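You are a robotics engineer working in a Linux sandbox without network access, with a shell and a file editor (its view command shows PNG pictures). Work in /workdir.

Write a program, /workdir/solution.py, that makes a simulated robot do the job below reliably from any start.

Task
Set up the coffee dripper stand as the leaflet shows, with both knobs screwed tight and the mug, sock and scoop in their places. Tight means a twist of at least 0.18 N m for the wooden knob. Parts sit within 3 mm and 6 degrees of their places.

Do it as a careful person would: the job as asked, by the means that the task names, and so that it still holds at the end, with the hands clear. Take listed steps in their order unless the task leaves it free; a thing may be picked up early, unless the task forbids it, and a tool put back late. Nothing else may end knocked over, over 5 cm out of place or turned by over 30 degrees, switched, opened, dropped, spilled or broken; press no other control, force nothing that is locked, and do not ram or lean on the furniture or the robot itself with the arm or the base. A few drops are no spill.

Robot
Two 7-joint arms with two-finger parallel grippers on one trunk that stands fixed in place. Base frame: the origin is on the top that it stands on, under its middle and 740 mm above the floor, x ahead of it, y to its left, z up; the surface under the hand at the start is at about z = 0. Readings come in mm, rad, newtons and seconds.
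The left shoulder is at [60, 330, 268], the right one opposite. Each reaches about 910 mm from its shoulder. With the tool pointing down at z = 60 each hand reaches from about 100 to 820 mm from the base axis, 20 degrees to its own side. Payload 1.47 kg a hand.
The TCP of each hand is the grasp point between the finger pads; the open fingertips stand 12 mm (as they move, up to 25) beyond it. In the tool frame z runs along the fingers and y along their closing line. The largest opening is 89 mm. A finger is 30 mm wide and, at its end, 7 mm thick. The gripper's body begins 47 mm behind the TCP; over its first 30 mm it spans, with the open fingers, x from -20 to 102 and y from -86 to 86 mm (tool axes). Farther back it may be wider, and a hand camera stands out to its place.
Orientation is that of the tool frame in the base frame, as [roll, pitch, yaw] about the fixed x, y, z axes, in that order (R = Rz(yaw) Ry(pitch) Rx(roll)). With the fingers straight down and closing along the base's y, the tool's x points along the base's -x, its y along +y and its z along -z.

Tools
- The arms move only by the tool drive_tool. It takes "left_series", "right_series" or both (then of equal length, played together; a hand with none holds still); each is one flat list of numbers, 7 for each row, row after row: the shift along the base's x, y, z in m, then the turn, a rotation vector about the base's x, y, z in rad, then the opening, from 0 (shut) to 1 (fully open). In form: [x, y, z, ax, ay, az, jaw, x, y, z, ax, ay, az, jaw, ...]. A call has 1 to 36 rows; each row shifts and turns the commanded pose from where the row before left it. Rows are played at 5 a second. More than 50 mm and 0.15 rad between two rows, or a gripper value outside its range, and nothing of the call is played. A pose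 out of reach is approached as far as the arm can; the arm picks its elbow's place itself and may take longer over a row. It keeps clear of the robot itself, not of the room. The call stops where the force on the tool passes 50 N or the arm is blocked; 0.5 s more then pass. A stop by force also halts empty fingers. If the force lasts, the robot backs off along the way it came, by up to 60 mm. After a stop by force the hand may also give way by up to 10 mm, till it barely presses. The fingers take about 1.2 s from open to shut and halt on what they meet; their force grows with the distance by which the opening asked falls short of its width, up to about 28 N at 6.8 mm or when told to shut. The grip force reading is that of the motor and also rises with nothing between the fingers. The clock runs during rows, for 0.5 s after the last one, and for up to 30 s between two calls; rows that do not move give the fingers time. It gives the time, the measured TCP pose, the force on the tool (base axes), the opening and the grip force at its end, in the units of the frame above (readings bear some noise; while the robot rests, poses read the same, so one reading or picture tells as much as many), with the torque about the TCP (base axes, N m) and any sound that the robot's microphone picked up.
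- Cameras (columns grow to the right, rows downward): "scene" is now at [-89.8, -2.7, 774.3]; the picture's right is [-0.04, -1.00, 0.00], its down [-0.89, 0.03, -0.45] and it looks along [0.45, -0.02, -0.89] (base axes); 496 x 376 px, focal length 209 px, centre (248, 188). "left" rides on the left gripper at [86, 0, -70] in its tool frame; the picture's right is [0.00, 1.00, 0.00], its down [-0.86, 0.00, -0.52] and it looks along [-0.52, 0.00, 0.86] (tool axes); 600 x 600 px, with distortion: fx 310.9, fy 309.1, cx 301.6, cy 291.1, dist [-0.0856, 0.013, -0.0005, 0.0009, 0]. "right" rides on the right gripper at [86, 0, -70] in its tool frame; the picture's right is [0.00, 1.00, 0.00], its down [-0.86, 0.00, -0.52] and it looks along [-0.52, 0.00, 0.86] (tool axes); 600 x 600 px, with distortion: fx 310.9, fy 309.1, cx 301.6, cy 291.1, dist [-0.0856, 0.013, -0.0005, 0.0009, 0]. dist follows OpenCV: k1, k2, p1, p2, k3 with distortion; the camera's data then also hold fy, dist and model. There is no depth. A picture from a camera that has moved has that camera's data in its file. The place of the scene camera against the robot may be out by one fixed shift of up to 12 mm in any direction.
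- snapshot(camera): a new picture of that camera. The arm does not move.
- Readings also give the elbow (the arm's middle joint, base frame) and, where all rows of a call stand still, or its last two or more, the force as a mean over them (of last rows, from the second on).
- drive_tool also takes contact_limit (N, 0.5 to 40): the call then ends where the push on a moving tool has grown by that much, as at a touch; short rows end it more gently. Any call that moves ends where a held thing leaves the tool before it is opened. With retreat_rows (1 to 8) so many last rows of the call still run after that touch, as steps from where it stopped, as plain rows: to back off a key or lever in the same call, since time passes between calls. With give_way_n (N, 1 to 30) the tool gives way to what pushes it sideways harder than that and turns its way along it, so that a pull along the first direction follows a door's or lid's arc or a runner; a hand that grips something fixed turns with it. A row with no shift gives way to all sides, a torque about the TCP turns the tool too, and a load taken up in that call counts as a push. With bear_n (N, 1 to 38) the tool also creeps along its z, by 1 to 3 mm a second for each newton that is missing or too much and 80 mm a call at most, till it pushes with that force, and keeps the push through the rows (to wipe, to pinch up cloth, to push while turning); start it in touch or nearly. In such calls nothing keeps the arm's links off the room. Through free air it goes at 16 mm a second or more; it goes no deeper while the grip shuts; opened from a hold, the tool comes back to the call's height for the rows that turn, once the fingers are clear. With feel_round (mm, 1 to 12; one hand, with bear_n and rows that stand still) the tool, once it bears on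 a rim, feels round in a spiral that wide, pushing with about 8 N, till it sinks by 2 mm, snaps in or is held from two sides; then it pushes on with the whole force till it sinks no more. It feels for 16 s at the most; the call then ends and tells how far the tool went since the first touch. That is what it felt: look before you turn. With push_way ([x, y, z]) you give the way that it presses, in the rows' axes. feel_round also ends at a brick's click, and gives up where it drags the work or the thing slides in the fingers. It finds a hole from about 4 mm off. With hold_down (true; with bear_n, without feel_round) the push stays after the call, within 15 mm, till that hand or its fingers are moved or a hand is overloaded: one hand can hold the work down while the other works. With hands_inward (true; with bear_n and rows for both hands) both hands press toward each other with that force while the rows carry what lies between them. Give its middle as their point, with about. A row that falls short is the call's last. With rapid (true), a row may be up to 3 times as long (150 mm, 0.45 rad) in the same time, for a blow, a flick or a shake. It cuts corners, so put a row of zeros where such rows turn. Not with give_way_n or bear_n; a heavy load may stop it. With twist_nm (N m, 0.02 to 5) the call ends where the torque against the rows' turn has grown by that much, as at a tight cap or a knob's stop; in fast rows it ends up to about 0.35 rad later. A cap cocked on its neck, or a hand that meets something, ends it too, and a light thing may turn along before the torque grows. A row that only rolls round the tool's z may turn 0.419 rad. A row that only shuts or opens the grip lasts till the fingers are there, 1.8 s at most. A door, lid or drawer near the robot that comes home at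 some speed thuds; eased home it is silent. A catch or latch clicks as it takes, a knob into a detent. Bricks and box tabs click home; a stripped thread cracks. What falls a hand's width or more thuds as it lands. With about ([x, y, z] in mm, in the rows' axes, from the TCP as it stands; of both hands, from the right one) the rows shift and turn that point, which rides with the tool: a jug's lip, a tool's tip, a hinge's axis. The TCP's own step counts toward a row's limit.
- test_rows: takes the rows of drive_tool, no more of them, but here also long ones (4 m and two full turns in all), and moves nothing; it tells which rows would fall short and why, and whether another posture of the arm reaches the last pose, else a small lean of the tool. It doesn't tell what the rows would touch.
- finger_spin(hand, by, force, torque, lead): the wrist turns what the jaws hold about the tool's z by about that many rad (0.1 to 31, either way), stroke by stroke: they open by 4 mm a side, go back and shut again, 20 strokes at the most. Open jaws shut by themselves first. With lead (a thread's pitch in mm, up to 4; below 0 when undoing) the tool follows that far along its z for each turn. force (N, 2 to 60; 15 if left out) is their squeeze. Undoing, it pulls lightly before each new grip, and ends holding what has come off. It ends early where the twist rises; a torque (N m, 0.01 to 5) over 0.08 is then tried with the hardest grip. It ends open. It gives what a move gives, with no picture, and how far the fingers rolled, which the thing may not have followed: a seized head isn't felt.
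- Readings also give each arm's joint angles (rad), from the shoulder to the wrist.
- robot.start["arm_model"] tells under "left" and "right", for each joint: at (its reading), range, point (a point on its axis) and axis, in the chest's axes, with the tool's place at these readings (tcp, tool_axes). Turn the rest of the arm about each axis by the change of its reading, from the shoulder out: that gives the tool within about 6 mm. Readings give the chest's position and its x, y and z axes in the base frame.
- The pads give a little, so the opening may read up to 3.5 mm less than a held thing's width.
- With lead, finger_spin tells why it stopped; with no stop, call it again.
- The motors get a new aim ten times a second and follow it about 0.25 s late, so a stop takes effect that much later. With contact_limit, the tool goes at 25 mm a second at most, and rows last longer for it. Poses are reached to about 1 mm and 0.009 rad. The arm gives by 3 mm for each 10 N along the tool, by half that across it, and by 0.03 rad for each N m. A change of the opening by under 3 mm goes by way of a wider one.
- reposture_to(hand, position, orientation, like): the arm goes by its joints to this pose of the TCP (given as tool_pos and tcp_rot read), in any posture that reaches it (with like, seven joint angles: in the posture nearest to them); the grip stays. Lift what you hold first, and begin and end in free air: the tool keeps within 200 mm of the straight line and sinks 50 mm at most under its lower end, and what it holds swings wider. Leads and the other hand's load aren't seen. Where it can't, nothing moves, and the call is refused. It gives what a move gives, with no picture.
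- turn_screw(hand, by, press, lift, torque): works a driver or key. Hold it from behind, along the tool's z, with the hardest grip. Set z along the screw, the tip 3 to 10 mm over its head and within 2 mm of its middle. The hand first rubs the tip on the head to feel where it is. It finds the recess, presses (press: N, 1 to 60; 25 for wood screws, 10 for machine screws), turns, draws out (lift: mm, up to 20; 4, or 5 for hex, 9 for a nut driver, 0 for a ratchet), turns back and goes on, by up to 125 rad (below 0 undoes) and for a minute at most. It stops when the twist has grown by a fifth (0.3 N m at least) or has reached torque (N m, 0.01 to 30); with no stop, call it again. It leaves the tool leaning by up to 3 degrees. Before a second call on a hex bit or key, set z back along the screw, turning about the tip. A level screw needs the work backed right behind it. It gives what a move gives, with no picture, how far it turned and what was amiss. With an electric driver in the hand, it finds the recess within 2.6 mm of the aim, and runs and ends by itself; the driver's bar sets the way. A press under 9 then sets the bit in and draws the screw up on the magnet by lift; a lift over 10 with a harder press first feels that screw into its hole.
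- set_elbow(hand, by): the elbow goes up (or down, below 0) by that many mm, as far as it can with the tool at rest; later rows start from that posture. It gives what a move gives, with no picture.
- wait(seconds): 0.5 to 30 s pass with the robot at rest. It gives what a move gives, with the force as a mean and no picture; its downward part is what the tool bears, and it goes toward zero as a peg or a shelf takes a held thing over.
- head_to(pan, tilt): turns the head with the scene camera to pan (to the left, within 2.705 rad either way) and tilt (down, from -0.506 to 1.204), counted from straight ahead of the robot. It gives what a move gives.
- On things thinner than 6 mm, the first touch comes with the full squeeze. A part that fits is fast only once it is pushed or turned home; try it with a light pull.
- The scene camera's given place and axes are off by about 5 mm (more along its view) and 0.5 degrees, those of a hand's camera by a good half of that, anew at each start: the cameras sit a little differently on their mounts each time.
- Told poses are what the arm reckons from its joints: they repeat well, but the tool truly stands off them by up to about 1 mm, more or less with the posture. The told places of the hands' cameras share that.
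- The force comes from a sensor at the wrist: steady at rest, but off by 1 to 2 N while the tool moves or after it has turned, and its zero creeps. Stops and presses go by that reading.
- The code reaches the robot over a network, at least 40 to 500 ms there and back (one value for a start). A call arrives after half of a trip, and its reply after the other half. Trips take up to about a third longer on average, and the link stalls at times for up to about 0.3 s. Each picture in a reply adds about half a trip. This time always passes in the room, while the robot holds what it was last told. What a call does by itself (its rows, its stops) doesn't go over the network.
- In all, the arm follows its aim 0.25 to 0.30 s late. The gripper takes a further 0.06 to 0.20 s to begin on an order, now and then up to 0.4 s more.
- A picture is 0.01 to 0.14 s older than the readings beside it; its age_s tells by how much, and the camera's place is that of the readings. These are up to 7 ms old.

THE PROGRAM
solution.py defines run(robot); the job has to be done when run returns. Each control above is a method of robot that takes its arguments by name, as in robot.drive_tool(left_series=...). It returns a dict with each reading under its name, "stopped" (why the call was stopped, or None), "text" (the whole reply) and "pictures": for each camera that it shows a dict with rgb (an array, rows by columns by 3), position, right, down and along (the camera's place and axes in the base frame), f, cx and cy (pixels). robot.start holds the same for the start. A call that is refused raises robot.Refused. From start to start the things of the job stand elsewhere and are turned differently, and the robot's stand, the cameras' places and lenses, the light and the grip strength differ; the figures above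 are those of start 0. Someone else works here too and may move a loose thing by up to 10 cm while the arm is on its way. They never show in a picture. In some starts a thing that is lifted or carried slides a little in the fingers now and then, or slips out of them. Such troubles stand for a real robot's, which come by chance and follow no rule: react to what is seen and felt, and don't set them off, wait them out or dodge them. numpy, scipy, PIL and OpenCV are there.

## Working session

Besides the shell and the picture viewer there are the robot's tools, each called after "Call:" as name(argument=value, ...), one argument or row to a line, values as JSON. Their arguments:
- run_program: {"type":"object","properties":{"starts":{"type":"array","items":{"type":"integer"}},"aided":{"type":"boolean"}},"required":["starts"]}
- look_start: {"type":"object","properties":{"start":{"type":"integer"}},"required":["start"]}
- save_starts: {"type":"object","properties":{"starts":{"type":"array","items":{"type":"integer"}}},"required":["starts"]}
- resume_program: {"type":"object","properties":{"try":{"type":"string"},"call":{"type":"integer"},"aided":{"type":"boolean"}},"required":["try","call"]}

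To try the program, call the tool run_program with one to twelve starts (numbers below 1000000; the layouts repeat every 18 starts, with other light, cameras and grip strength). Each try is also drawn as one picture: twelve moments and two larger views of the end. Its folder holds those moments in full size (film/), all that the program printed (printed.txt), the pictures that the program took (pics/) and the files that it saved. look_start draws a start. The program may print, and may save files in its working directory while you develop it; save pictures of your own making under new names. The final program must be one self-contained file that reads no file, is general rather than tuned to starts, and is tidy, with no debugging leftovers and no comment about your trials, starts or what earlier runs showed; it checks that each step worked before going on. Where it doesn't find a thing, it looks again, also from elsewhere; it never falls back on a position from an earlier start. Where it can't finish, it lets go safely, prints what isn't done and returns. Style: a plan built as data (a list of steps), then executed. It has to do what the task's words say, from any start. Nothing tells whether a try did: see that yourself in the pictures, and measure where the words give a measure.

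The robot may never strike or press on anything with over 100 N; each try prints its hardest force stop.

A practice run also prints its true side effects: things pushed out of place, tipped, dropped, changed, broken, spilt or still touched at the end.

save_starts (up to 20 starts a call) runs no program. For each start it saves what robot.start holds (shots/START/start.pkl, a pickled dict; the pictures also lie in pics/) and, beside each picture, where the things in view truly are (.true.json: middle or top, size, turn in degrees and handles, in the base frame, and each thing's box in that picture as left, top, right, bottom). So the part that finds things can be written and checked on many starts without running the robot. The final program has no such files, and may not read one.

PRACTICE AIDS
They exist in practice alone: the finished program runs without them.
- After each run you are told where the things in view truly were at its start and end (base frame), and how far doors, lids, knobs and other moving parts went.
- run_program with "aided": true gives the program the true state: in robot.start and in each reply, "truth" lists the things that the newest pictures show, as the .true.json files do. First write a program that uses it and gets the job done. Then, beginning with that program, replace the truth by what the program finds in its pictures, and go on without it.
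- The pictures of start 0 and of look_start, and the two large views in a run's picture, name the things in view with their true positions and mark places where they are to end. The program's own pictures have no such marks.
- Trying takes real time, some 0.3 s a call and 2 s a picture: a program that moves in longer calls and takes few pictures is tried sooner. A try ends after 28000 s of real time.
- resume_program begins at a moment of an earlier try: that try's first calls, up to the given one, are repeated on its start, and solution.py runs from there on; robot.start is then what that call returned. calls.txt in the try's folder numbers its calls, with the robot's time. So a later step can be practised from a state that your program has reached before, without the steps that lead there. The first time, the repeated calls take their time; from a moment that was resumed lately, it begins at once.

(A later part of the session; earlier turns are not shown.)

```bash
cd /workdir; cat src/10_geometry.py src/20_arm.py src/30_parts.py
```

```text
"""Sets up the coffee dripper stand as its leaflet shows.

Lengths are in mm, angles in rad unless a name or a helper says degrees. A pose is a 4 x 4 matrix in the base frame.
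"""
import itertools
from contextlib import contextmanager, suppress
from dataclasses import dataclass, replace

import cv2
import numpy as np
from scipy import ndimage
from scipy.spatial import ConvexHull
from scipy.spatial.distance import cdist
from scipy.spatial.transform import Rotation

X, Y, Z = np.eye(3)
inverse = np.linalg.inv
norm = np.linalg.norm


class Trouble(Exception):
    """An action did not work out; the step it belongs to may try again."""


class Refusal(Trouble):
    """The robot did not accept a call, and nothing moved."""


class Blocked(Trouble):
    """No free way was found for an arm."""


class Lost(Trouble):
    """A thing was looked for everywhere, in vain."""


# ------------------------------------------------------------------------------------------------------- geometry

def unit(v):
    return v / np.maximum(norm(v, axis=-1, keepdims=True), 1e-9)


def axis_rotation(axis, angle):
    """Rotation matrices about the coordinate axis 0, 1 or 2, for one angle or an array of them."""
    i, j = (axis + 1) % 3, (axis + 2) % 3
    out = np.zeros(np.shape(angle) + (3, 3))
    out[..., axis, axis] = 1
    out[..., i, i] = out[..., j, j] = np.cos(angle)
    out[..., j, i] = np.sin(angle)
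    out[..., i, j] = -out[..., j, i]
    return out


def make_pose(position=(0, 0, 0), rotation=np.eye(3)):
    pose = np.eye(4)
    pose[:3, :3], pose[:3, 3] = rotation, position
    return pose


def shift(x=0.0, y=0.0, z=0.0):
    return make_pose((x, y, z))


def turn(axis, degrees):
    return make_pose(rotation=axis_rotation(axis, np.radians(degrees)))


def raised(pose, height):
    return shift(z=height) @ pose


def apply(pose, points):
    return np.asarray(points, float) @ pose[:3, :3].T + pose[:3, 3]


def rotation_vector(rotation):
    return Rotation.from_matrix(rotation).as_rotvec()


def roll_pitch_yaw(pose):
    yaw = np.arctan2(pose[1, 0], pose[0, 0])
    rest = axis_rotation(2, -yaw) @ pose[:3, :3]
    return [float(angle) for angle in (np.arctan2(-rest[1, 2], rest[1, 1]), np.arctan2(-rest[2, 0], rest[0, 0]), yaw)]


def from_twist(twist):
    return make_pose(twist[:3], Rotation.from_rotvec(twist[3:]).as_matrix())


def to_twist(pose):
    return np.r_[pose[:3, 3], rotation_vector(pose[:3, :3])]


def difference(start, end):
    """Shift and rotation vector, in base axes, that lead from one pose to another."""
    return np.r_[end[:3, 3] - start[:3, 3], rotation_vector(end[:3, :3] @ start[:3, :3].T)]


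def gap(a, b):
    """Distance in mm and angle in degrees between two poses."""
    d = difference(a, b)
    return norm(d[:3]), np.degrees(norm(d[3:]))


def between(start, end, fraction):
    d = difference(start, end) * fraction
    return make_pose(start[:3, 3] + d[:3], Rotation.from_rotvec(d[3:]).as_matrix() @ start[:3, :3])


def shifting(start, end):
    """Poses in short steps along the straight way from one pose to another."""
    return [between(start, end, share) for share in np.linspace(0, 1, int(gap(start, end)[0] / 12) + 2)[1:]]


def turning(pose, degrees):
    """Poses in short steps of a turn about a pose's own z."""
    return [pose @ turn(2, angle) for angle in np.linspace(0, degrees, int(abs(degrees) / 5.5) + 2)[1:]]


def heading(vector):
    return np.degrees(np.arctan2(vector[1], vector[0]))


def direction(degrees, elevation=0.0):
    a, e = np.radians(degrees), np.radians(elevation)
    return np.array([np.cos(a) * np.cos(e), np.sin(a) * np.cos(e), np.sin(e)])


def wrap(degrees):
    return (degrees + 180) % 360 - 180


def tilt_of(pose):
    return np.degrees(np.arccos(np.clip(pose[2, 2], -1, 1)))


def evenly_spread(count):
    """Points in the unit cube, in an order that keeps any first few of them evenly spread."""
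    return (0.5 + np.outer(np.arange(count), (0.8191725, 0.6710436, 0.5497005))) % 1


def on_table(x, y, yaw=0.0):
    return shift(x, y) @ turn(2, yaw)


def pointing_down(yaw, lean=0.0):
    """Tool orientation with the camera on the side `yaw`; `lean` swings the fingers toward that side (degrees)."""
    return turn(2, yaw) @ turn(0, 180) @ turn(1, lean)


# --------------------------------------------------------------------------------------------------------- shapes

class Solid:
    """A convex piece. Cameras see the hull of its corners; clearance is measured to its box or cylinder."""

    def __init__(self, corners, frame=np.eye(4), round_=False):
        corners = np.asarray(corners, float)
        low, high = corners.min(0), corners.max(0)
        self.half, self.round = (high - low) / 2, round_
        self.frame = frame @ shift(*(low + high) / 2)
        self.corners = apply(frame, corners)
        planes = ConvexHull(self.corners).equations
        self.planes = planes[np.unique(planes.round(4), axis=0, return_index=True)[1]]
        self.radius = norm(self.corners - self.frame[:3, 3], axis=1).max()

    def distance(self, points):
        """Signed distance of points given in the frame of the thing that this piece belongs to."""
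        local = np.abs((points - self.frame[:3, 3]) @ self.frame[:3, :3])
        if self.round:
            excess = np.stack([np.hypot(local[..., 0], local[..., 1]) - self.half[0], local[..., 2] - self.half[2]], -1)
        else:
            excess = local - self.half
        return norm(np.maximum(excess, 0), axis=-1) + np.minimum(excess.max(-1), 0)

    def edges(self):
        """Each edge as its two ends, the planes of its two faces and a direction that leads away from the piece."""
        hull = ConvexHull(self.corners)
        return [(np.delete(self.corners[hull.simplices[face]], corner, 0), hull.equations[[face, other]],
                 hull.equations[[face, other], :3].sum(0))
                for (face, corner), other in np.ndenumerate(hull.neighbors)
                if face < other and hull.equations[face, :3] @ hull.equations[other, :3] < 0.9999]

    def contains(self, points):
        return (points @ self.planes[:, :3].T + self.planes[:, 3]).max(-1) < 0

    def crossing(self, origin, rays):
        """Where each ray, origin + t * ray, enters and leaves the piece; it misses where entry > exit."""
        height = self.planes[:, :3] @ origin + self.planes[:, 3]
        slope = rays @ self.planes[:, :3].T
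        t = -height / np.where(np.abs(slope) < 1e-9, 1e-9, slope)
        return np.where(slope <= -1e-9, t, -1e9).max(1), np.where(slope > -1e-9, t, 1e9).min(1)


def ring(radius, z, x=0.0, y=0.0, count=32):
    a = np.arange(count) * 2 * np.pi / count
    return np.c_[x + radius * np.cos(a), y + radius * np.sin(a), np.full(count, float(z))]


def square(half, z, x=0.0, y=0.0):
    return np.array([[x + half * i, y + half * j, z] for i, j in ((1, 1), (-1, 1), (-1, -1), (1, -1))], float)


def box(xs, ys, zs, frame=np.eye(4)):
    return Solid(list(itertools.product(xs, ys, zs)), frame)


def prism(outline, zs):
    return Solid([(x, y, z) for x, y in outline for z in zs])


def lathe(profile, frame=np.eye(4), count=32):
    """A turned piece; the profile lists (radius, height)."""
    return Solid(np.concatenate([ring(r, z, count=count) for r, z in profile]), frame, round_=True)


def rod(start, end, radius, count=12):
    start, end = np.array(start, float), np.array(end, float)
    along = Rotation.align_vectors([unit(end - start)], [Z])[0].as_matrix()
    return lathe([(radius, 0), (radius, norm(end - start))], make_pose(start, along), count)


def quartered(points):
    """An outline given in its first quadrant, mirrored into all four."""
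    return [(i * x, j * y) for x, y in points for i in (1, -1) for j in (1, -1)]


def ball_row(start, end, count, radius):
    return np.c_[np.linspace(start, end, count), np.full(count, float(radius))]


# ---------------------------------------------------------------------------------------------------- the robot

HANDS = ("left", "right")
OTHER = {"left": "right", "right": "left"}
SIDE = {"left": -1.0, "right": 1.0}
SHOULDER = {"left": np.array([60, 330, 268.0]), "right": np.array([60, -330, 268.0])}
UPPER_ARM, FOREARM, WRIST_TO_TCP = np.array([[52.5, 0, 293], [-77.5, 0, 342.5], [-76, 0, 246.8]])
TOOL_FLIP = np.diag([-1.0, -1.0, 1.0])
JOINT_LOW = np.array([-3.054, -2.024, -3.054, -0.052, -3.054, -1.658, -3.054])
JOINT_HIGH = np.array([3.054, 2.059, 3.054, 3.159, 3.054, 3.106, 3.054])
FULL_OPENING = 88.8
CAMERA_IN_TOOL = shift(86, 0, -70) @ turn(1, -31.2) @ turn(2, 90)

# Balls (x, y, z, radius) that cover the right arm, link by link: (joint that carries them, its origin, balls).
LINK_BALLS = (
    (1, "shoulder", [(0, 86, -25, 52), (0, 86, 35, 52), (0, 86, 100, 52), (0, 20, 118, 52), (0, 0, 180, 50),
                     (0, 0, 240, 50)]),
    (2, "shoulder", [(15, 15, 293, 56), (52, 35, 293, 50), (52, -40, 293, 50)]),
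    (3, "elbow", [(0, -70, 0, 50), (-38, -72, 35, 46), (-77, -70, 75, 52), (-77, 0, 68, 52), (-77, 0, 130, 50),
                  (-77, 0, 185, 50)]),
    (4, "wrist", [(0, -20, -115, 50), (0, -55, -65, 42), (0, -58, 0, 46)]),
    (5, "wrist", [(0, 0, 0, 48), (-76, 0, -12, 48), (-76, 0, 38, 48)]),
)
LINK_COUNT = sum(len(balls) for _, _, balls in LINK_BALLS)
UPPER_COUNT, OUTER_START = 6, 15

TRUNK = [rod((0, 0, 80), (-175, 0, 850), 21), box((-132, 82), (-28, 28), (0, 100)),
         lathe([(54, 0), (54, 55)], shift(-12)), box((-230, -40), (-90, 90), (680, 900))]
COLUMNS = [piece for hand in HANDS for piece in (lathe([(53, 0), (53, 322)], shift(*SHOULDER[hand][:2]), 16),
                                                 lathe([(65, 0), (65, 12)], shift(*SHOULDER[hand][:2]), 16),
                                                 box((-115, 0), (-30, 30), (0, 48), shift(*SHOULDER[hand][:2])))]


def joint_signs(hand):
    return np.where(np.arange(7) % 2, 1.0, SIDE[hand])


def arm_frames(hand, joints):
    """Link orientations and the shoulder, elbow, wrist and TCP points, for one posture or an array of them."""
    joints = np.asarray(joints) * joint_signs(hand)
    links = list(itertools.accumulate((axis_rotation(1 if j % 2 else 2, joints[..., j]) for j in range(7)), np.matmul))
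    elbow = SHOULDER[hand] + links[2] @ UPPER_ARM
    wrist = elbow + links[3] @ FOREARM
    return links, {"shoulder": SHOULDER[hand], "elbow": elbow, "wrist": wrist, "tcp": wrist + links[5] @ WRIST_TO_TCP}


def tool_pose(hand, joints):
    links, points = arm_frames(hand, joints)
    return make_pose(points["tcp"], links[6] @ TOOL_FLIP)


def postures(hand, pose, samples=160):
    """Joint angles that reach a pose, sampled over the last joint."""
    last = np.linspace(JOINT_LOW[6], JOINT_HIGH[6], samples)
    wrist_frame = pose[:3, :3] @ TOOL_FLIP @ axis_rotation(2, -last)
    reach = pose[:3, 3] - wrist_frame @ WRIST_TO_TCP - SHOULDER[hand]
    toward, bend_axis = unit(reach), wrist_frame[:, :, 1]
    a, b = norm(UPPER_ARM), norm(FOREARM)
    cos_elbow = ((reach ** 2).sum(1) - a * a - b * b) / (2 * a * b)
    elbow = np.arccos(np.clip(cos_elbow, -1, 1)) + np.arctan2(*UPPER_ARM[::2]) - np.arctan2(*FOREARM[::2])
    folded = UPPER_ARM + axis_rotation(1, elbow) @ FOREARM
    offset = np.arctan2(folded[:, 0], folded[:, 2])
    along = (toward * bend_axis).sum(1)
    across = bend_axis - along[:, None] * toward
    cosine = -along / np.tan(elbow - offset) / np.maximum(norm(across, axis=1), 1e-9)
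    valid = (np.abs(cosine) < 1) & (np.abs(cos_elbow) < 0.995)
    across, sine = unit(across), np.sqrt(np.clip(1 - cosine ** 2, 0, 1))
    found = []
    for sign in (1, -1):
        t = cosine[:, None] * across + sign * sine[:, None] * np.cross(toward, across)
        upper = np.stack([t, np.cross(toward, t), toward], -1) @ axis_rotation(1, -offset)
        wrist = np.swapaxes(upper @ axis_rotation(1, elbow), 1, 2) @ wrist_frame
        for flip in (1, -1):
            joints = np.stack([np.arctan2(flip * upper[:, 1, 2], flip * upper[:, 0, 2]),
                               flip * np.arccos(np.clip(upper[:, 2, 2], -1, 1)),
                               np.arctan2(flip * upper[:, 2, 1], -flip * upper[:, 2, 0]), elbow,
                               np.arctan2(-wrist[:, 0, 1], wrist[:, 1, 1]),
                               np.arctan2(-wrist[:, 2, 0], wrist[:, 2, 2]), last], 1) * joint_signs(hand)
            found.append(joints[valid & (limit_margin(joints) > 0.04)])
    return np.concatenate(found)


def limit_margin(joints):
    return np.minimum(joints - JOINT_LOW, JOINT_HIGH - joints).min(-1)


def swivel(hand, joints):
    """How far the elbow is turned away from its highest place."""
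    points = arm_frames(hand, joints)[1]
    toward, elbow = unit(points["wrist"] - SHOULDER[hand]), points["elbow"] - SHOULDER[hand]
    side = unit(np.cross(Z, toward))
    return np.arctan2((elbow * side).sum(-1), (elbow * np.cross(toward, side)).sum(-1))


def follow(hand, joints, poses):
    """The postures that drive_tool passes on its way through the poses; None where the arm cannot follow."""
    passed, signs = [joints], joint_signs(hand)
    for goal in poses:
        start = tool_pose(hand, joints)
        distance, angle = gap(start, goal)
        steps = int(max(distance / 15, angle / 5)) + 1
        for k in range(steps):
            links, points = arm_frames(hand, joints)
            axes = np.array([links[j][:, 1 if j % 2 else 2] * signs[j] for j in range(7)])
            origins = np.array([points[name] for name in ("shoulder",) * 3 + ("elbow", "wrist", "wrist", "tcp")])
            jacobian = np.c_[np.cross(axes, points["tcp"] - origins), axes].T
            error = difference(make_pose(points["tcp"], links[6] @ TOOL_FLIP), goal) / (steps - k)
            change = jacobian.T @ np.linalg.solve(jacobian @ jacobian.T + 1e-6 * np.eye(6), error)
            joints = joints + change
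            if np.abs(change).max() > 0.25 or limit_margin(joints) < 0.04:
                return None
            passed.append(joints)
    return np.array(passed)


def tip_reach(opening):
    """How far the fingertips stand beyond the TCP; the fingers swing forward as they shut."""
    return 25.1 - 62 + np.sqrt(62 ** 2 - ((opening - 14) / 2) ** 2)


def link_outset(opening):
    """Place (y, z) of the outer corner of a finger's linkage."""
    return np.interp(opening, (0, 44, 89), (46, 62, 78)), np.interp(opening, (0, 44, 89), (-40, -50, -70))


def finger_balls(opening):
    tip, half = tip_reach(opening), opening / 2
    balls = [ball_row((-12.5, side * (half + y), tip - z), (12.5, side * (half + y), tip - z), count, radius)
             for side in (1, -1) for y, z, radius, count in ((3.5, 3.5, 3.5, 4), (8, 15, 5, 3), (8, 28, 5, 3))]
    return np.concatenate(balls)


def palm_balls(opening):
    tip, half = tip_reach(opening), opening / 2
    y, z = link_outset(opening)
    balls = [(0, 0, -165, 46), (0, -42, -167, 14), (0, 42, -167, 14), (-45, 0, -92, 22), (-45, 0, -112, 22),
             (94, 0, -84, 23), (62, 0, -107, 12)]
    for side in (1, -1):
        balls += [(8, side * (half + 9), tip - 45, 12), (-8, side * (half + 9), tip - 45, 12), (0, side * y, z, 12),
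                  (0, side * (y + half + 9) / 2, (z + tip - 45) / 2, 12), (0, side * 34, -68, 27),
                  (0, side * 24, -100, 34), (0, side * 14, -135, 40)]
    return np.array(balls + [(0, 0, -70, 26)], float)


def hand_solids(opening):
    """The gripper in its tool frame, drawn a little large: what it hides from a camera."""
    tip, half = tip_reach(opening), opening / 2
    y, z = link_outset(opening)
    solids = [Solid([(i * dx, j * dy, dz) for dx, dy, dz in ((22, 56, -47), (40, 50, -160), (40, 40, -200))
                     for i in (1, -1) for j in (1, -1)]), box((-60, -30), (-19, 19), (-124, -80))]
    for side in (1, -1):
        solids += [box((-17.5, 17.5), (side * (half - 1), side * (half + 8.5)), (tip - 14, tip + 1.5)),
                   box((-17.5, 17.5), (side * (half - 1), side * (half + 15)), (tip - 48, tip - 9)),
                   Solid([(x, side * yy, zz) for x in (-17, 17) for yy, zz in (
                       (half + 3, tip - 38), (half + 21, tip - 40), (y + 9, z), (45, -98), (half / 2, -50))])]
    return solids


CAMERA_HOUSING = [box((72, 116), (-19, 19), (-105, -64)), rod((35, 0, -125), (85, 0, -92), 8, 6)]


def link_balls(hand, joints):
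    """Centres (..., n, 3) and radii of the balls that cover an arm, with the tool's place and orientation."""
    links, points = arm_frames(hand, joints)
    centres, radii = [], []
    for joint, origin, balls in LINK_BALLS:
        balls = np.array(balls, float)
        local = balls[:, :3] * (1, SIDE[hand], 1)
        centres.append(local @ np.swapaxes(links[joint], -1, -2) + points[origin][..., None, :])
        radii.append(balls[:, 3])
    return np.concatenate(centres, -2), np.concatenate(radii), points["tcp"], links[6] @ TOOL_FLIP


# ----------------------------------------------------------------------------------------------------- the things

@dataclass
class Grasp:
    pose: np.ndarray
    width: float
    opening: float
    cost: float = 0.0
    for_turning: bool = False


def pinches(point, down, closing, reach, leans, width, opening, slide=12.0, cost=0.0, for_turning=False):
    """Grasps at a point, one pair for each lean; the lowest finger corner passes the point by `reach` along `down`."""
    point, down, closing = (np.array(v, float) for v in (point, down, closing))
    along, found = np.cross(closing, down), []
    for lean in leans:
        cos, sin = np.cos(np.radians(lean)), np.sin(np.radians(lean))
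        approach = down * cos + along * sin
        tcp = point - down * (tip_reach(width) * cos + 16 * abs(sin) - reach) - along * slide * sin
        for y in (closing, -closing):
            pose = make_pose(tcp, np.c_[np.cross(y, approach), y, approach])
            found.append(Grasp(pose, width, opening, cost + abs(lean) / 100, for_turning))
    return found


class Shape:
    """A kind of thing in its own frame: what it looks like, how it can lie on a table and where it can be held.

    pieces maps a colour to convex solids, and holes are cut out of them. It is laid out on one of the directions in
    downs or stood at one of the heights, and may fall on those in falls. twins are the poses in which it is the same,
    lookalikes those that only a close look tells apart.
    """

    def __init__(self, pieces, holes=(), downs=(-Z,), heights=(), falls=(), twins=(), lookalikes=(), spins=False,
                 balls=(), grasps=()):
        self.solids = [solid for solids in pieces.values() for solid in solids]
        self.colours = [colour for colour, solids in pieces.items() for _ in solids]
        self.holes, self.grasps, self.spins = list(holes), list(grasps), spins
        self.twins, self.lookalikes = [np.eye(4), *twins], list(lookalikes)
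        self.balls = np.concatenate(balls) if len(balls) else np.zeros((0, 4))
        self.corners = np.concatenate([solid.corners for solid in self.solids])
        self.centre = (self.corners.min(0) + self.corners.max(0)) / 2
        self.radius = norm(self.corners - self.centre, axis=1).max()
        self.rests = [self.resting_on(np.array(down, float)) for down in (*downs, *falls)]
        self.starts = self.rests[:len(downs)] + [shift(z=height) for height in heights]
        self.lies = self.starts + self.rests[len(downs):]
        self.dots, self.normals, self.dot_colours, self.dot_area = self.sprinkle(700)
        edges = [(*edge, colour, isinstance(piece, Hole)) for piece, colour in itertools.zip_longest(
            self.solids + self.holes, self.colours, fillvalue=self.colours[0]) for edge in piece.edges()]
        self.edge_ends, self.edge_faces, self.edge_away, self.edge_colours, self.edge_is_rim = map(np.array, zip(*edges))

    def resting_on(self, down):
        faces = ConvexHull(self.corners).equations
        face = faces[np.argmax(faces[:, :3] @ down)]
        return make_pose((0, 0, -face[3]), Rotation.align_vectors([-Z], [face[:3]])[0].as_matrix())

    def sprinkle(self, count):
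        """Points spread evenly over the outer surface, with their normals, colours and the area that each stands for."""
        triangles, normals, owners = [], [], []
        for index, solid in enumerate(self.solids):
            hull = ConvexHull(solid.corners)
            triangles += list(solid.corners[hull.simplices])
            normals += list(hull.equations[:, :3])
            owners += [index] * len(hull.simplices)
        triangles = np.array(triangles)
        areas = norm(np.cross(triangles[:, 1] - triangles[:, 0], triangles[:, 2] - triangles[:, 0]), axis=1) / 2
        pick, depth, side = evenly_spread(count).T
        chosen = np.searchsorted(np.cumsum(areas), pick * areas.sum())
        shares = np.c_[1 - depth ** 0.5, depth ** 0.5 * (1 - side), depth ** 0.5 * side]
        dots = np.einsum("nk,nkj->nj", shares, triangles[chosen])
        normals = np.array(normals)[chosen]
        keep = np.ones(count, bool)
        for solid in self.solids:
            keep &= ~solid.contains(dots + 0.5 * normals)
        for hole in self.holes:
            keep &= ~hole.contains(dots - 0.5 * normals)
        colours = np.array(self.colours)[np.array(owners)[chosen]]
        return dots[keep], normals[keep], colours[keep], areas.sum() / count

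    def distance(self, points):
        distance = np.min([solid.distance(points) for solid in self.solids], axis=0)
        for hole in self.holes:
            distance = np.maximum(distance, -hole.distance(points))
        return distance

    def first_hit(self, origin, rays):
        """The least t at which origin + t * ray is inside the material."""
        spans = [hole.crossing(origin, rays) for hole in self.holes]
        first = np.full(len(rays), np.inf)
        for solid in self.solids:
            enter, leave = solid.crossing(origin, rays)
            for hole_enter, hole_leave in spans:
                enter = np.where((hole_enter <= enter + 1e-6) & (enter <= hole_leave), hole_leave, enter)
            first = np.where((enter < leave - 1e-6) & (leave > 0), np.minimum(first, enter), first)
        return first


class Hole(Solid):
    """A convex cut between two rims; each rim is an edge that cameras can see, unless it is marked as faint."""

    def __init__(self, mouth, floor, through=False, faint=False):
        outward = unit(mouth.mean(0) - floor.mean(0))
        super().__init__(np.r_[mouth + 30 * outward, mouth, floor - 30 * through * outward], round_=len(mouth) > 4)
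        self.rims = [] if faint else [mouth, floor] if through else [mouth]

    def edges(self):
        always_shown = np.array([[0, 0, 0, 1.0], [0, 0, 0, -1.0]])
        return [(np.array([start, end]), always_shown, rim.mean(0) - (start + end) / 2)
                for rim in self.rims for start, end in zip(rim, np.roll(rim, 1, 0))]


def bevelled(half, z, bevel=1.0):
    return [(x, y, z) for x, y in quartered([(half, half - bevel), (half - bevel, half)])]


def round_grasps(point, azimuths, reach, leans, width, opening, **options):
    """Pinches from above across a thing that is round about its z."""
    return [grasp for azimuth in azimuths
            for grasp in pinches(point, -Z, direction(azimuth), reach, leans, width, opening, **options)]


POST_X, POST_Y, BASE_HEIGHT, TOP_HEIGHT = 68.0, 5.0, 22.0, 14.0
TENON, SHOULDER_HEIGHT, STUD_TIP = 15.0, 200.0, 222.0
SCOOP_HOLE = (68.0, -44.0)

BASE = Shape(
    {"red wood": [box((-95, 95), (-65, 65), (0, BASE_HEIGHT))]},
    holes=[Hole(square(6.65, BASE_HEIGHT, x, POST_Y), square(6.65, 5, x, POST_Y)) for x in (-POST_X, POST_X)] + [
        Hole(ring(5.4, BASE_HEIGHT, *SCOOP_HOLE, 16), ring(5.4, 6, *SCOOP_HOLE, 16)),
        Hole(ring(30.75, BASE_HEIGHT, 0, POST_Y), ring(30.75, 18, 0, POST_Y), faint=True)],
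    lookalikes=[turn(2, 180)],
    balls=[ball_row((-88, y, 11), (88, y, 11), 15, 9) for y in (-58, 58)]
    + [ball_row((x, -46, 11), (x, 46, 11), 8, 9) for x in (-88, 88)],
    grasps=[grasp for y, width in ((48.4, 33.2), (-43.4, 43.2))
            for grasp in pinches((0, y, BASE_HEIGHT), -Z, Y, 3.7, (0,), width, width + 17, for_turning=True)])

MUG = Shape(
    {"blue": [lathe([(25.5, 0), (28.5, 3), (28.5, 66)]), rod((28, 0, 55), (46.2, 0, 55), 2.5),
              rod((48.4, 0, 53), (48.4, 0, 22), 2.5), rod((28, 0, 17), (46.2, 0, 20), 2.5)]},
    holes=[Hole(ring(26, 66), ring(26, 3), faint=True)],
    falls=[(0.5, 0.87, 0), (0.5, -0.87, 0), Z], lookalikes=[turn(2, yaw) for yaw in range(24, 360, 24)],
    balls=[np.c_[ring(19, z, count=8), np.full(8, 10)] for z in (10, 33, 56)] + [ball_row((45, 0, 22), (45, 0, 52), 3, 8)],
    grasps=round_grasps((0, 0, 48), (60, 75, 90, 105, 120), 10, (0, 20, -20, 45, -45), 57, 82, for_turning=True)
    + [grasp for side in (57, -57) for grasp in pinches(
        (0, 0, 36), direction(side), direction(side + 90), 10, (0, 30, -30, 55, -55), 57, 82, cost=1)])

POST = Shape(
    {"light wood": [Solid(bevelled(10, TENON) + bevelled(10, SHOULDER_HEIGHT)),
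                    Solid(bevelled(5.8, 0, 0.5) + bevelled(6.5, 1, 0.5) + bevelled(6.5, TENON, 0.5))],
     "brass": [lathe([(3, SHOULDER_HEIGHT), (3, STUD_TIP)], count=16)]},
    downs=[X], twins=[turn(2, angle) for angle in (90, 180, 270)], lookalikes=[shift(z=215) @ turn(1, 180)],
    balls=[ball_row((0, 0, 25), (0, 0, 190), 12, 11), ball_row((0, 0, 7), (0, 0, 215), 2, 7)],
    grasps=[grasp for side in (0, 90, 180, 270) for off in (0, 22, -22, 42, -42) for grasp in pinches(
        (0, 0, 113 + off), direction(side), direction(side + 90), 8.5, (0, 15, 30, 45, -20), 20, 40, cost=abs(off) / 25)])

TOP = Shape(
    {"red wood": [prism(quartered([(88, 12), (86, 17), (81, 19)]), (0, TOP_HEIGHT)),
                  prism(quartered([(47, 19), (26, 45.5)]), (0, TOP_HEIGHT))]},
    holes=[Hole(ring(r, TOP_HEIGHT, x, count=n), ring(r, 0, x, count=n), through=True)
           for r, x, n in ((30, 0, 32), (3.65, POST_X, 12), (3.65, -POST_X, 12))],
    twins=[turn(2, 180)],
    balls=[ball_row((-79, y, 7), (79, y, 7), 10, 9) for y in (-11, 11)] + [np.c_[ring(39, 7, count=14), np.full(14, 9)]],
    grasps=[grasp for side in (1, -1) for grasp in pinches((0, side * 35.7, 7), -Z, Y, 5.5, (0, 15, -15), 20.6, 36)])

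KNOB = Shape(
    {"red wood": [lathe([(11.5, 0), (13.8, 3), (13.8, 19), (11, 25)], count=24)]},
    holes=[Hole(ring(3.2, 0, count=12), ring(3.2, 9, count=12)), Hole(ring(10.8, 25, count=24), ring(10.8, 24.9, count=24))],
    falls=[X, Z], spins=True, balls=[ball_row((0, 0, 12.5), (0, 0, 12.5), 1, 12.5)],
    grasps=round_grasps((0, 0, 12.5), range(0, 180, 30), 5.5, (0,), 27.5, 46, for_turning=True)
    + pinches((0, 0, 12.5), -Z, Y, 11, (45, -45), 27.5, 50, slide=25)
    + pinches((0, 0, 12.5), Z, Y, 11, (45, -45), 27.5, 50, slide=25))

SOCK = Shape(
    {"cloth": [lathe([(36, 0), (37, 1.5), (37, 3.5), (36, 5)]), lathe([(28, 0), (15, -68), (5, -80)])],
     "light wood": [rod((0, -50, 9), (0, -95, 9), 7, 16)]},
    holes=[Hole(ring(27, 5), ring(13, -66), faint=True)],
    downs=[(0.89, -0.33, -0.31), (-0.89, -0.33, -0.31)], heights=(92, 81), falls=[Z],
    lookalikes=[turn(2, 139), turn(2, -139)],
    balls=[np.c_[ring(33, 3, count=12), np.full(12, 5)], ball_row((0, -45, 9), (0, -88, 9), 4, 7),
           [(0, 0, -12, 26), (0, 0, -35, 21), (0, 0, -55, 17), (0, 0, -68, 12)]],
    grasps=[grasp for roll in (0, 20, -20, 40, -40, 55, -55, 70, -70, 85, -85, 180) for grasp in pinches(
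        (0, -71, 9), apply(turn(1, roll), -Z), apply(turn(1, roll), X), 8, (0, 20, -20, 40, -40), 14, 34,
        cost=abs(roll) / 200, for_turning=True)])

SCOOP = Shape(
    {"light wood": [lathe([(3, 0), (5, 2.5), (5, 80)], count=16),
                    lathe([(17, -10), (17, -2), (15.5, 5), (12, 10)], shift(z=94) @ turn(0, -90))]},
    downs=[(0, -1, -0.07)], falls=[(0, 1, -0.07)],
    balls=[ball_row((0, 0, 5), (0, 0, 72), 7, 5), [(x, 0, 94 + z, 10) for x in (-6, 6) for z in (-6, 6)]],
    grasps=[grasp for side in (1, -1) for grasp in pinches((0, 0, 94), side * Y, X, 7, (0, 20, -20, 35, -35, 50, -50), 34, 52,
                                                           slide=16)]
    + [grasp for side in (1, -1) for z in (62, 45) for grasp in pinches(
        (0, 0, z), side * Y, X, 6, (0, 20, -20, 35, -35), 10, 28, cost=1.5)]
    + [grasp for side in range(0, 360, 20) for grasp in pinches(
        (0, 0, 55), direction(side), direction(side + 90), 17, (15, 30, 40), 10, 30, slide=0, cost=0.3, for_turning=True)])

BEAKER = Shape({"clay": [lathe([(31, 0), (34.5, 6), (34.5, 92)])]}, holes=[Hole(ring(30, 92), ring(30, 6), faint=True)],
               spins=True)

BLOCK = Shape({"red wood": [box((-30, 30), (-30, 30), (0, 26))]})

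SHEET, SHEET_HALF = shift(y=-96.5) @ turn(0, -30) @ shift(z=153), np.array([210.0, 153.0])
LEAFLET = Shape({"paper": [box((-210, 210), (0, 3), (-153, 153), SHEET)]}, downs=(), heights=(0,))
LEAFLET_PROP = [box((-210, 210), (-60, 97), (0, 40)), box((-210, 210), (0, 97), (0, 160)),
                box((-210, 210), (40, 70), (0, 262))]


@dataclass(eq=False)
class Thing:
    """A thing in the room. While a hand holds it, in_tool is its pose in that hand's tool frame."""
    name: str
    shape: Shape
    pose: np.ndarray = None
    holder: str = None
    in_tool: np.ndarray = None
    seat: np.ndarray = None

    @property
    def centre(self):
        return apply(self.pose, self.shape.centre)
```

```bash
cd /workdir; cat src/40_world.py src/50_body.py
```

```text
# ------------------------------------------------------------------------------------- what is where, and room to move

TABLE_HALF, PLANK = np.array([600.0, 375.0]), 125.0
WALL_BEHIND_TABLE, CEILING = 90.0, 900.0
FAR = 40.0
TRAVEL_SLACK, APPROACH = 14.0, 55.0
JOINT_LEVER = np.array([750, 750, 550, 550, 300, 300, 150.0])


class World:
    """The program's belief: the table (x along it, y toward the wall), the things, and the state of both arms.

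    The arms keep above `floor`, which is raised for as long as there may be things that have not been found. `booked`
    lists postures that an arm is about to take, and that the other arm has to leave free. While a thing is missing,
    the arms keep off the pose in which it was `last_seen`.
    """

    def __init__(self):
        self.table, self.floor = None, 0.0
        self.things = [Thing(name, shape) for name, shape in (
            ("leaflet", LEAFLET), ("base", BASE), ("top", TOP), ("post A", POST), ("post B", POST), ("mug", MUG),
            ("beaker", BEAKER), ("sock", SOCK), ("block", BLOCK), ("scoop", SCOOP), ("knob A", KNOB),
            ("knob B", KNOB))]
        self.joints, self.tool, self.opening = {}, {}, {}
        self.booked, self.last_seen = {hand: [] for hand in HANDS}, {}

    def __getitem__(self, name):
        return next(thing for thing in self.things if thing.name == name)

    def located(self):
        return [thing for thing in self.things if thing.pose is not None]

    def poses(self):
        return {thing: thing.pose for thing in self.located()}

    def load_of(self, hand):
        return next((thing for thing in self.things if thing.holder == hand), None)

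    def frame(self):
        """The base and what stands on it to carry the other parts."""
        return [thing for thing in self.located()
                if thing.shape is BASE or thing.seat is not None and thing.shape in (POST, TOP)]

    def put(self, thing, pose):
        """Records a thing's pose; what sits on the base follows the base."""
        thing.pose = pose
        if thing.holder:
            thing.in_tool = inverse(self.tool[thing.holder]) @ pose
        elif thing.seat is not None:
            thing.seat = inverse(self["base"].pose) @ pose
        elif thing.shape is BASE:
            for part in self.things:
                if part.seat is not None:
                    part.pose = pose @ part.seat

    @contextmanager
    def supposing(self):
        """Lets poses and seats be changed for a while, to think ahead."""
        record = [(thing, thing.pose, thing.seat) for thing in self.things]
        try:
            yield
        finally:
            for thing, pose, seat in record:
                thing.pose, thing.seat = pose, seat

    def forget(self, thing):
        """Records that it is not known where a thing is, nor what sits on it."""
        riders = [part for part in self.things if part.seat is not None] if thing.shape is BASE else []
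        for part in (thing, *riders):
            part.pose = None
        thing.seat = None

    def drop(self, thing):
        """Records that a thing has fallen, for a first guess straight down."""
        rest = thing.shape.rests[0]
        thing.holder, thing.pose = None, shift(*(thing.centre - apply(rest, thing.shape.centre))[:2]) @ rest

    def inside_table(self, points):
        """How far points lie inside the table's outline; negative beyond it."""
        return (TABLE_HALF - np.abs(apply(inverse(self.table), points)[..., :2])).min(-1)

    def arm_balls(self, hand, joints=None):
        """Rows of (x, y, z, radius) that cover an arm and its gripper, as it stands or in another posture."""
        centres, radii, position, rotation = link_balls(hand, self.joints[hand] if joints is None else joints)
        gripper = np.r_[palm_balls(self.opening[hand]), finger_balls(self.opening[hand])]
        return np.r_[np.c_[centres, radii], np.c_[gripper[:, :3] @ rotation.T + position, gripper[:, 3]]]

    def swept(self, hand, path):
        return np.concatenate([self.arm_balls(hand, joints) for joints in path])


def ball_gaps(balls, others):
    """How far each of some balls is from the nearest of the others."""
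    return (cdist(balls[:, :3], others[:, :3]) - others[:, 3] - balls[:, 3:]).min(1)


class Mover:
    """Measures the room around one arm, with its fingers at some opening and perhaps a load in them.

    A clearance is what is left after the safety margins, so anything from zero up is fine. `seating` leaves the load
    itself out, for moves that end in touch; `alone` assumes that the other arm will have made way.
    """

    def __init__(self, world, hand, opening, load=None, in_tool=None, slack=0.0, seating=False, alone=False):
        self.world, self.hand, self.slack = world, hand, slack
        groups = [palm_balls(opening) + (0, 0, 0, 4), finger_balls(opening) + (0, 0, 0, 0.5)]
        if load and not seating:
            groups.append(np.c_[apply(in_tool, load.shape.balls[:, :3]), load.shape.balls[:, 3]])
        self.balls = np.concatenate(groups) + (0, 0, 0, slack)
        poses = {**world.last_seen, **world.poses()}
        self.obstacles = [(inverse(pose), apply(pose, thing.shape.centre), thing.shape.radius, thing.shape, 2.0)
                          for thing, pose in poses.items() if thing is not load and thing.shape is not LEAFLET]
        self.obstacles += [(np.eye(4), solid.frame[:3, 3], solid.radius, solid, 3.0) for solid in TRUNK]
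        leaflet = world["leaflet"].pose
        if leaflet is not None:
            self.obstacles += [(inverse(leaflet), apply(leaflet, solid.frame[:3, 3]), solid.radius, solid, 10.0)
                               for solid in LEAFLET.solids + LEAFLET_PROP]
        self.columns = [(np.eye(4), solid.frame[:3, 3], solid.radius, solid, 2.0) for solid in COLUMNS]
        self.other_arm = None if alone else world.swept(OTHER[hand], [None, *world.booked[OTHER[hand]]])

    def room(self, points, radii, columns=True, floor=True):
        """Least clearance of each set of balls, points (n, balls, 3), to all that is not this arm."""
        wall = TABLE_HALF[1] + WALL_BEHIND_TABLE - (points - self.world.table[:3, 3]) @ self.world.table[:3, 1]
        left = np.min([CEILING - points[..., 2], wall] + [points[..., 2] - self.world.floor] * floor, axis=0)
        left = np.minimum(left - radii, FAR).ravel()
        flat, needed = points.reshape(-1, 3), np.tile(radii, len(points))
        obstacles = self.obstacles + (self.columns if columns else [])
        near = cdist([o[1] for o in obstacles], flat) - needed < np.array([[o[2] + o[4] + FAR] for o in obstacles])
        for (to_local, _, _, body, margin), rows in zip(obstacles, near):
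            if rows.any():
                left[rows] = np.minimum(left[rows], body.distance(apply(to_local, flat[rows])) - needed[rows] - margin)
        if self.other_arm is not None:
            left = np.minimum(left, (cdist(flat, self.other_arm[:, :3]) - self.other_arm[:, 3]).min(1) - needed - 6)
        return left.reshape(len(points), -1).min(1)

    def hand_points(self, positions, rotations):
        return self.balls[:, :3] @ np.swapaxes(rotations, 1, 2) + positions[:, None]

    def hand_room(self, poses):
        poses = np.asarray(poses)
        return self.room(self.hand_points(poses[:, :3, 3], poses[:, :3, :3]), self.balls[:, 3])

    def arm_room(self, joints):
        centres, radii, positions, rotations = link_balls(self.hand, joints)
        points = np.concatenate([centres, self.hand_points(positions, rotations)], 1)
        needed = np.r_[radii + 10 + self.slack / 2, self.balls[:, 3]]
        own = norm(points[:, OUTER_START:, None] - centres[:, None, :UPPER_COUNT + 1], axis=-1)
        own = (own - needed[OUTER_START:, None] - radii[:UPPER_COUNT + 1]).min((1, 2))
        return np.min([own, self.room(points[:, :UPPER_COUNT], needed[:UPPER_COUNT], columns=False),
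                       self.room(points[:, UPPER_COUNT:], needed[UPPER_COUNT:])], axis=0)

    def ranked_postures(self, pose):
        """The postures that reach a pose with room to spare, the most comfortable first, and their costs."""
        joints = postures(self.hand, pose, 120)
        cost = (0.5 * swivel(self.hand, joints) ** 2 + 4 * np.maximum(0.4 - limit_margin(joints), 0)
                + 3 * np.maximum(0.25 - np.abs(joints[:, 1]), 0) + 2 * np.maximum(0.3 - np.abs(joints[:, 5]), 0)
                + 0.12 * (joints[:, [2, 4]] ** 2).sum(1)
                + np.abs(joints - self.world.joints[self.hand]) @ JOINT_LEVER / 12000)
        joints, cost = joints[cost < 5], cost[cost < 5]
        if not len(joints):
            return joints, cost
        room = self.arm_room(joints)
        cost = cost + (FAR - room) / 80
        order = [i for i in np.argsort(cost) if room[i] >= 0]
        return joints[order], cost[order]

    def straight_way(self, joints, pose):
        """The posture in which the arm ends a straight move of the tool, if that is free and smooth."""
        way = follow(self.hand, joints, [pose])
        smooth = way is not None and limit_margin(way).min() > 0.1 and np.abs(np.diff(way, axis=0)).max() < 0.17
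        return way[-1] if smooth and self.arm_room(way[1:]).min() >= 0 else None

    def free_way(self, joints, tools):
        """The postures at as many of some tool poses, in a row, as the arm can pass and still draw back from."""
        passed = [joints]
        for tool in tools:
            way = follow(self.hand, passed[-1], [tool])
            if way is None or limit_margin(way[-1]) < min(0.25, limit_margin(passed[-1])):
                break
            passed.append(way[-1])
        count = np.cumprod(self.arm_room(np.array(passed))[1:] >= 0).sum()
        while count and self.straight_way(passed[count], tools[count - 1] @ shift(z=-APPROACH)) is None:
            count -= 1
        return passed[1:1 + count]

    def route(self, start, goal, winding=True):
        """Postures that lead from start to goal by straight moves of the joints, or None; winding ways take long to find."""
        ends = np.array([start, goal])
        ends_room = self.arm_room(ends)[:, None]

        def advance(a, b):
            """b if the move from a to b is free, or else a posture short of what is in the way."""
            line = np.linspace(a, b, int(np.abs(b - a) @ JOINT_LEVER / 25) + 2)
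            for first in range(0, len(line), 24):
                samples = line[first:first + 24]
                allowed = (ends_room - 1 + 0.03 * np.abs(samples - ends[:, None]) @ JOINT_LEVER).min(0)
                blocked = self.arm_room(samples) < np.minimum(allowed, 0)
                if blocked.any():
                    return line[int(0.7 * (first + blocked.argmax()))]
            return b

        def is_free(a, b):
            return advance(a, b) is b

        if is_free(start, goal):
            return [start, goal]
        for height in (70, 150):
            lifts = [follow(self.hand, end, [raised(tool_pose(self.hand, end), height)]) for end in ends]
            path = [start, *(lift[-1] for lift in lifts if lift is not None), goal]
            if all(map(is_free, path, path[1:])):
                return shortened(path, is_free)
        path = grow_trees(start, goal, advance) if winding else None
        return path and shortened(path, is_free)


def length(path):
    """The effort of a path of postures; a move across the table comes to about 1."""
    return (np.abs(np.diff(path, axis=0)) @ JOINT_LEVER).sum() / 2500


def folded_postures(roll):
    """Postures with the hand drawn in high up and pointing down, all round the shoulder."""
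    return np.array([(swing, lift, 0, bend, 0, np.pi - lift - bend, roll) for swing in np.arange(-2.8, 2.9, 0.35)
                     for lift, bend in ((-0.3, 1.9), (-0.2, 1.4), (-0.6, 1.9))])


def grow_trees(start, goal, advance, rounds=250):
    """Joins two postures by growing a random tree from each toward the other."""
    random = np.random.default_rng(1)
    trees, hubs = [[[start]], [[goal]]], folded_postures((start[6] + goal[6]) / 2)

    def grow(tree, target):
        branch = min(tree, key=lambda branch: np.abs(branch[-1] - target) @ JOINT_LEVER)
        node = advance(branch[-1], target)
        if (node != branch[-1]).any():
            tree.append(branch + [node])
        return branch + [node]

    for count in range(rounds):
        target = start + random.random() * (goal - start)
        if count % 3 == 0:
            target = hubs[np.argmin(np.abs(hubs[:, 0] - target[0]) + random.random(len(hubs)))]
        target = target + random.normal(0, (0.3 + count / 200) * (0.3 if count % 3 == 0 else 1), 7)
        branch = grow(trees[count % 2], np.clip(target, JOINT_LOW + 0.15, JOINT_HIGH - 0.15))
        facing = grow(trees[1 - count % 2], branch[-1])
        if facing[-1] is branch[-1]:
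            path = branch + facing[-2::-1]
            return path[::-1] if count % 2 else path
    return None


def shortened(path, is_free):
    """Drops the corners of a path that are not needed and draws the others in."""
    for pull in (1.0, 0.6, 0.3, 1.0):
        index = 1
        while index < len(path) - 1:
            before, corner, after = path[index - 1:index + 2]
            if pull == 1.0 and is_free(before, after):
                path = path[:index] + path[index + 1:]
                continue
            drawn = corner + pull * ((before + after) / 2 - corner)
            if pull < 1.0 and is_free(before, drawn) and is_free(drawn, after):
                path = path[:index] + [drawn] + path[index + 1:]
            index += 1
    return path


# ------------------------------------------------------------------------------------------------- moving the robot

@dataclass(eq=False)
class Trip:
    """A posture that an arm might go to, what it costs without and with the way there, and that way once it is known."""
    hand: str
    goal: np.ndarray
    cost: float
    total: float
    path: list = None
    winding: bool = False


class Body:
    """Drives the robot and keeps the world's record of the arms up to date."""

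    def __init__(self, robot, world):
        self.robot, self.world = robot, world
        self.readings = {}
        self.jaw = {hand: 1.0 for hand in HANDS}
        self.note(robot.start)

    def note(self, reply):
        self.readings.update(reply)
        for hand in HANDS:
            rotation = Rotation.from_euler("xyz", self.readings[hand + "_tcp_rot"]).as_matrix()
            self.world.tool[hand] = make_pose(self.readings[hand + "_tool_pos"], rotation)
            self.world.joints[hand] = np.array(self.readings[hand + "_joint angles"])
            self.world.opening[hand] = self.readings[hand + "_opening"]
            load = self.world.load_of(hand)
            if load:
                load.pose = self.world.tool[hand] @ load.in_tool

    def call(self, control, **arguments):
        try:
            reply = getattr(self.robot, control)(**arguments)
        except self.robot.Refused as refusal:
            raise Refusal(f"{control} was refused: {refusal}") from None
        self.note(reply)
        for hand in HANDS:
            load = self.world.load_of(hand)
            if load and self.world.opening[hand] < 5:
                self.world.drop(load)
                raise Trouble(f"the {load.name} slipped out of the fingers")
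        return reply

    def mover(self, hand, **options):
        load = self.world.load_of(hand)
        return Mover(self.world, hand, self.world.opening[hand], load, load and load.in_tool, **options)

    def play(self, hand, steps, **feel):
        """Plays rows of shifts (mm) and turns; tells whether they were stopped by what the hand was to feel for."""
        for first in range(0, len(steps), 36):
            rows = [np.r_[step[:3] / 1000, step[3:], self.jaw[hand]] for step in steps[first:first + 36]]
            stopped = self.call("drive_tool", **{hand + "_series": np.ravel(rows).tolist()}, **feel)["stopped"]
            if stopped and not feel:
                raise Trouble(f"the {hand} hand was stopped: {stopped}")
            if stopped:
                return True
        return False

    def glide(self, hand, *poses, step=16.0, **feel):
        """Moves the tool on straight lines through the poses."""
        steps = []
        for start, end in zip((self.world.tool[hand], *poses), poses):
            change = difference(start, end)
            count = int(max(norm(change[:3]) / step, norm(change[3:]) / 0.1)) + 1
            steps += [change / count] * count
        return self.play(hand, steps, **feel)

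    def roll(self, hand, angle, pace, **feel):
        """Rolls a tool that points straight down."""
        count = int(abs(angle) / pace) + 1
        return self.play(hand, [np.r_[np.zeros(5), np.radians(angle) / count]] * count, **feel)

    def twist(self, hand):
        """The torque on the tool about the vertical."""
        return self.readings[hand + "_torque"][2]

    def settle(self, hand, pose, tolerance=0.5):
        """Takes out what is left of the tool's distance from a pose that it has nearly reached."""
        for _ in range(4):
            distance, angle = gap(self.world.tool[hand], pose)
            if distance < tolerance and angle < tolerance:
                return
            self.play(hand, [difference(self.world.tool[hand], pose), np.zeros(6), np.zeros(6)])

    def set_opening(self, hand, opening):
        jaw = float(np.clip(opening / FULL_OPENING, 0, 1))
        if jaw != self.jaw[hand]:
            self.jaw[hand] = jaw
            self.play(hand, [np.zeros(6)] * 2)

    def route(self, hand, goal, winding=True):
        return self.mover(hand, slack=TRAVEL_SLACK).route(self.world.joints[hand], goal, winding)

    def travel(self, options):
        """Goes through free air to the cheapest of some (cost, hand, posture), the way counted in; gives the hand."""
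        queue = [Trip(hand, goal, cost, cost + length([self.world.joints[hand], goal])) for cost, hand, goal in options]
        failures = 0
        while queue:
            trip = min(queue, key=lambda trip: trip.total)
            if trip.path:
                if self.follow_path(trip.hand, trip.path):
                    return trip.hand
                queue, failures = [replace(other, path=None) for other in queue if other is not trip], failures + 1
            else:
                trip.path = self.route(trip.hand, trip.goal, trip.winding)
                if trip.path:
                    trip.total = trip.cost + length(trip.path)
                elif not trip.winding:
                    trip.total, trip.winding = trip.total + 1.2, True
                else:
                    queue, failures = [other for other in queue if other is not trip], failures + 1
            if failures >= 6:
                queue = [other for other in queue if other.path]
        raise Blocked("there is no free way for the arm")

    def follow_path(self, hand, path):
        """Follows a path of postures, finding a new one where the arm strays from it; tells whether it arrived."""
        goal = path[-1]
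        for _ in range(3):
            try:
                if all(self.hop(hand, joints) or joints is goal for joints in waypoints(hand, path)):
                    return True
            except Refusal:
                return False
            path = self.route(hand, goal)
            if path is None:
                break
        return False

    def make_way(self, hand, needed, wanted=50.0):
        """Takes an idle arm away from the postures that the other arm is going to need."""
        busy = self.world.swept(OTHER[hand], needed)

        def distance(joints):
            gaps = ball_gaps(self.world.arm_balls(hand, joints), busy)
            return min(gaps[:UPPER_COUNT].min() * 1.5, gaps[UPPER_COUNT:].min(), 170)

        now = distance(self.world.joints[hand])
        if now < wanted:
            self.park(hand, lambda joints: np.inf if distance(joints) <= now else
                      max(wanted - distance(joints), 0) / 15 - distance(joints) / 80)

    def park(self, hand, cost):
        """Draws an arm in, to the folded posture that costs least, if it can get there."""
        parked = folded_postures(np.clip(self.world.joints[hand][6], -2, 2))
        parked = parked[self.mover(hand, slack=1.5 * TRAVEL_SLACK).arm_room(parked) >= 0]
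        options = [(cost(joints), hand, joints) for joints in parked]
        with suppress(Blocked):
            self.travel([option for option in options if np.isfinite(option[0])])

    def reach(self, hand, goal, needed):
        """Brings an arm to a posture; the other arm makes way for that, and for the postures that are needed next."""
        way = list(np.linspace(self.world.joints[hand], goal, 6))
        self.make_way(OTHER[hand], needed + way[2:])
        try:
            self.travel([(0, hand, goal)])
        except Blocked:
            self.make_way(OTHER[hand], needed + way, wanted=150)
            self.travel([(0, hand, goal)])
        self.make_way(OTHER[hand], needed, wanted=25)
        if ball_gaps(self.world.arm_balls(OTHER[hand]), self.world.swept(hand, needed)).min() < 10:
            raise Blocked("the arms are in each other's way")

    def hop(self, hand, joints):
        """One straight move of the joints; tells whether the arm took the posture that was asked."""
        pose = tool_pose(hand, joints)
        reply = self.call("reposture_to", hand=hand, position=pose[:3, 3].tolist(), like=joints.tolist(),
                          orientation=roll_pitch_yaw(pose))
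        if reply["stopped"]:
            raise Trouble(f"the {hand} arm was stopped on its way: {reply['stopped']}")
        return np.abs(self.world.joints[hand] - joints).max() < 0.2


def waypoints(hand, path):
    """Cuts a path into moves so short that the tool stays near the straight line between their ends."""
    found = []
    for start, end in zip(path, path[1:]):
        for count in range(1, 9):
            line = np.linspace(start, end, 2 * count + 1)
            tcp = arm_frames(hand, line)[1]["tcp"]
            bulge = norm(tcp[1::2] - (tcp[:-1:2] + tcp[2::2]) / 2, axis=1).max()
            sag = (np.minimum(tcp[:-1:2, 2], tcp[2::2, 2]) - tcp[1::2, 2]).max()
            if bulge < 110 and sag < 25 and np.abs(end - start).max() / count < 2.2:
                break
        found += list(line[2:-1:2]) + [end]
    return found
```

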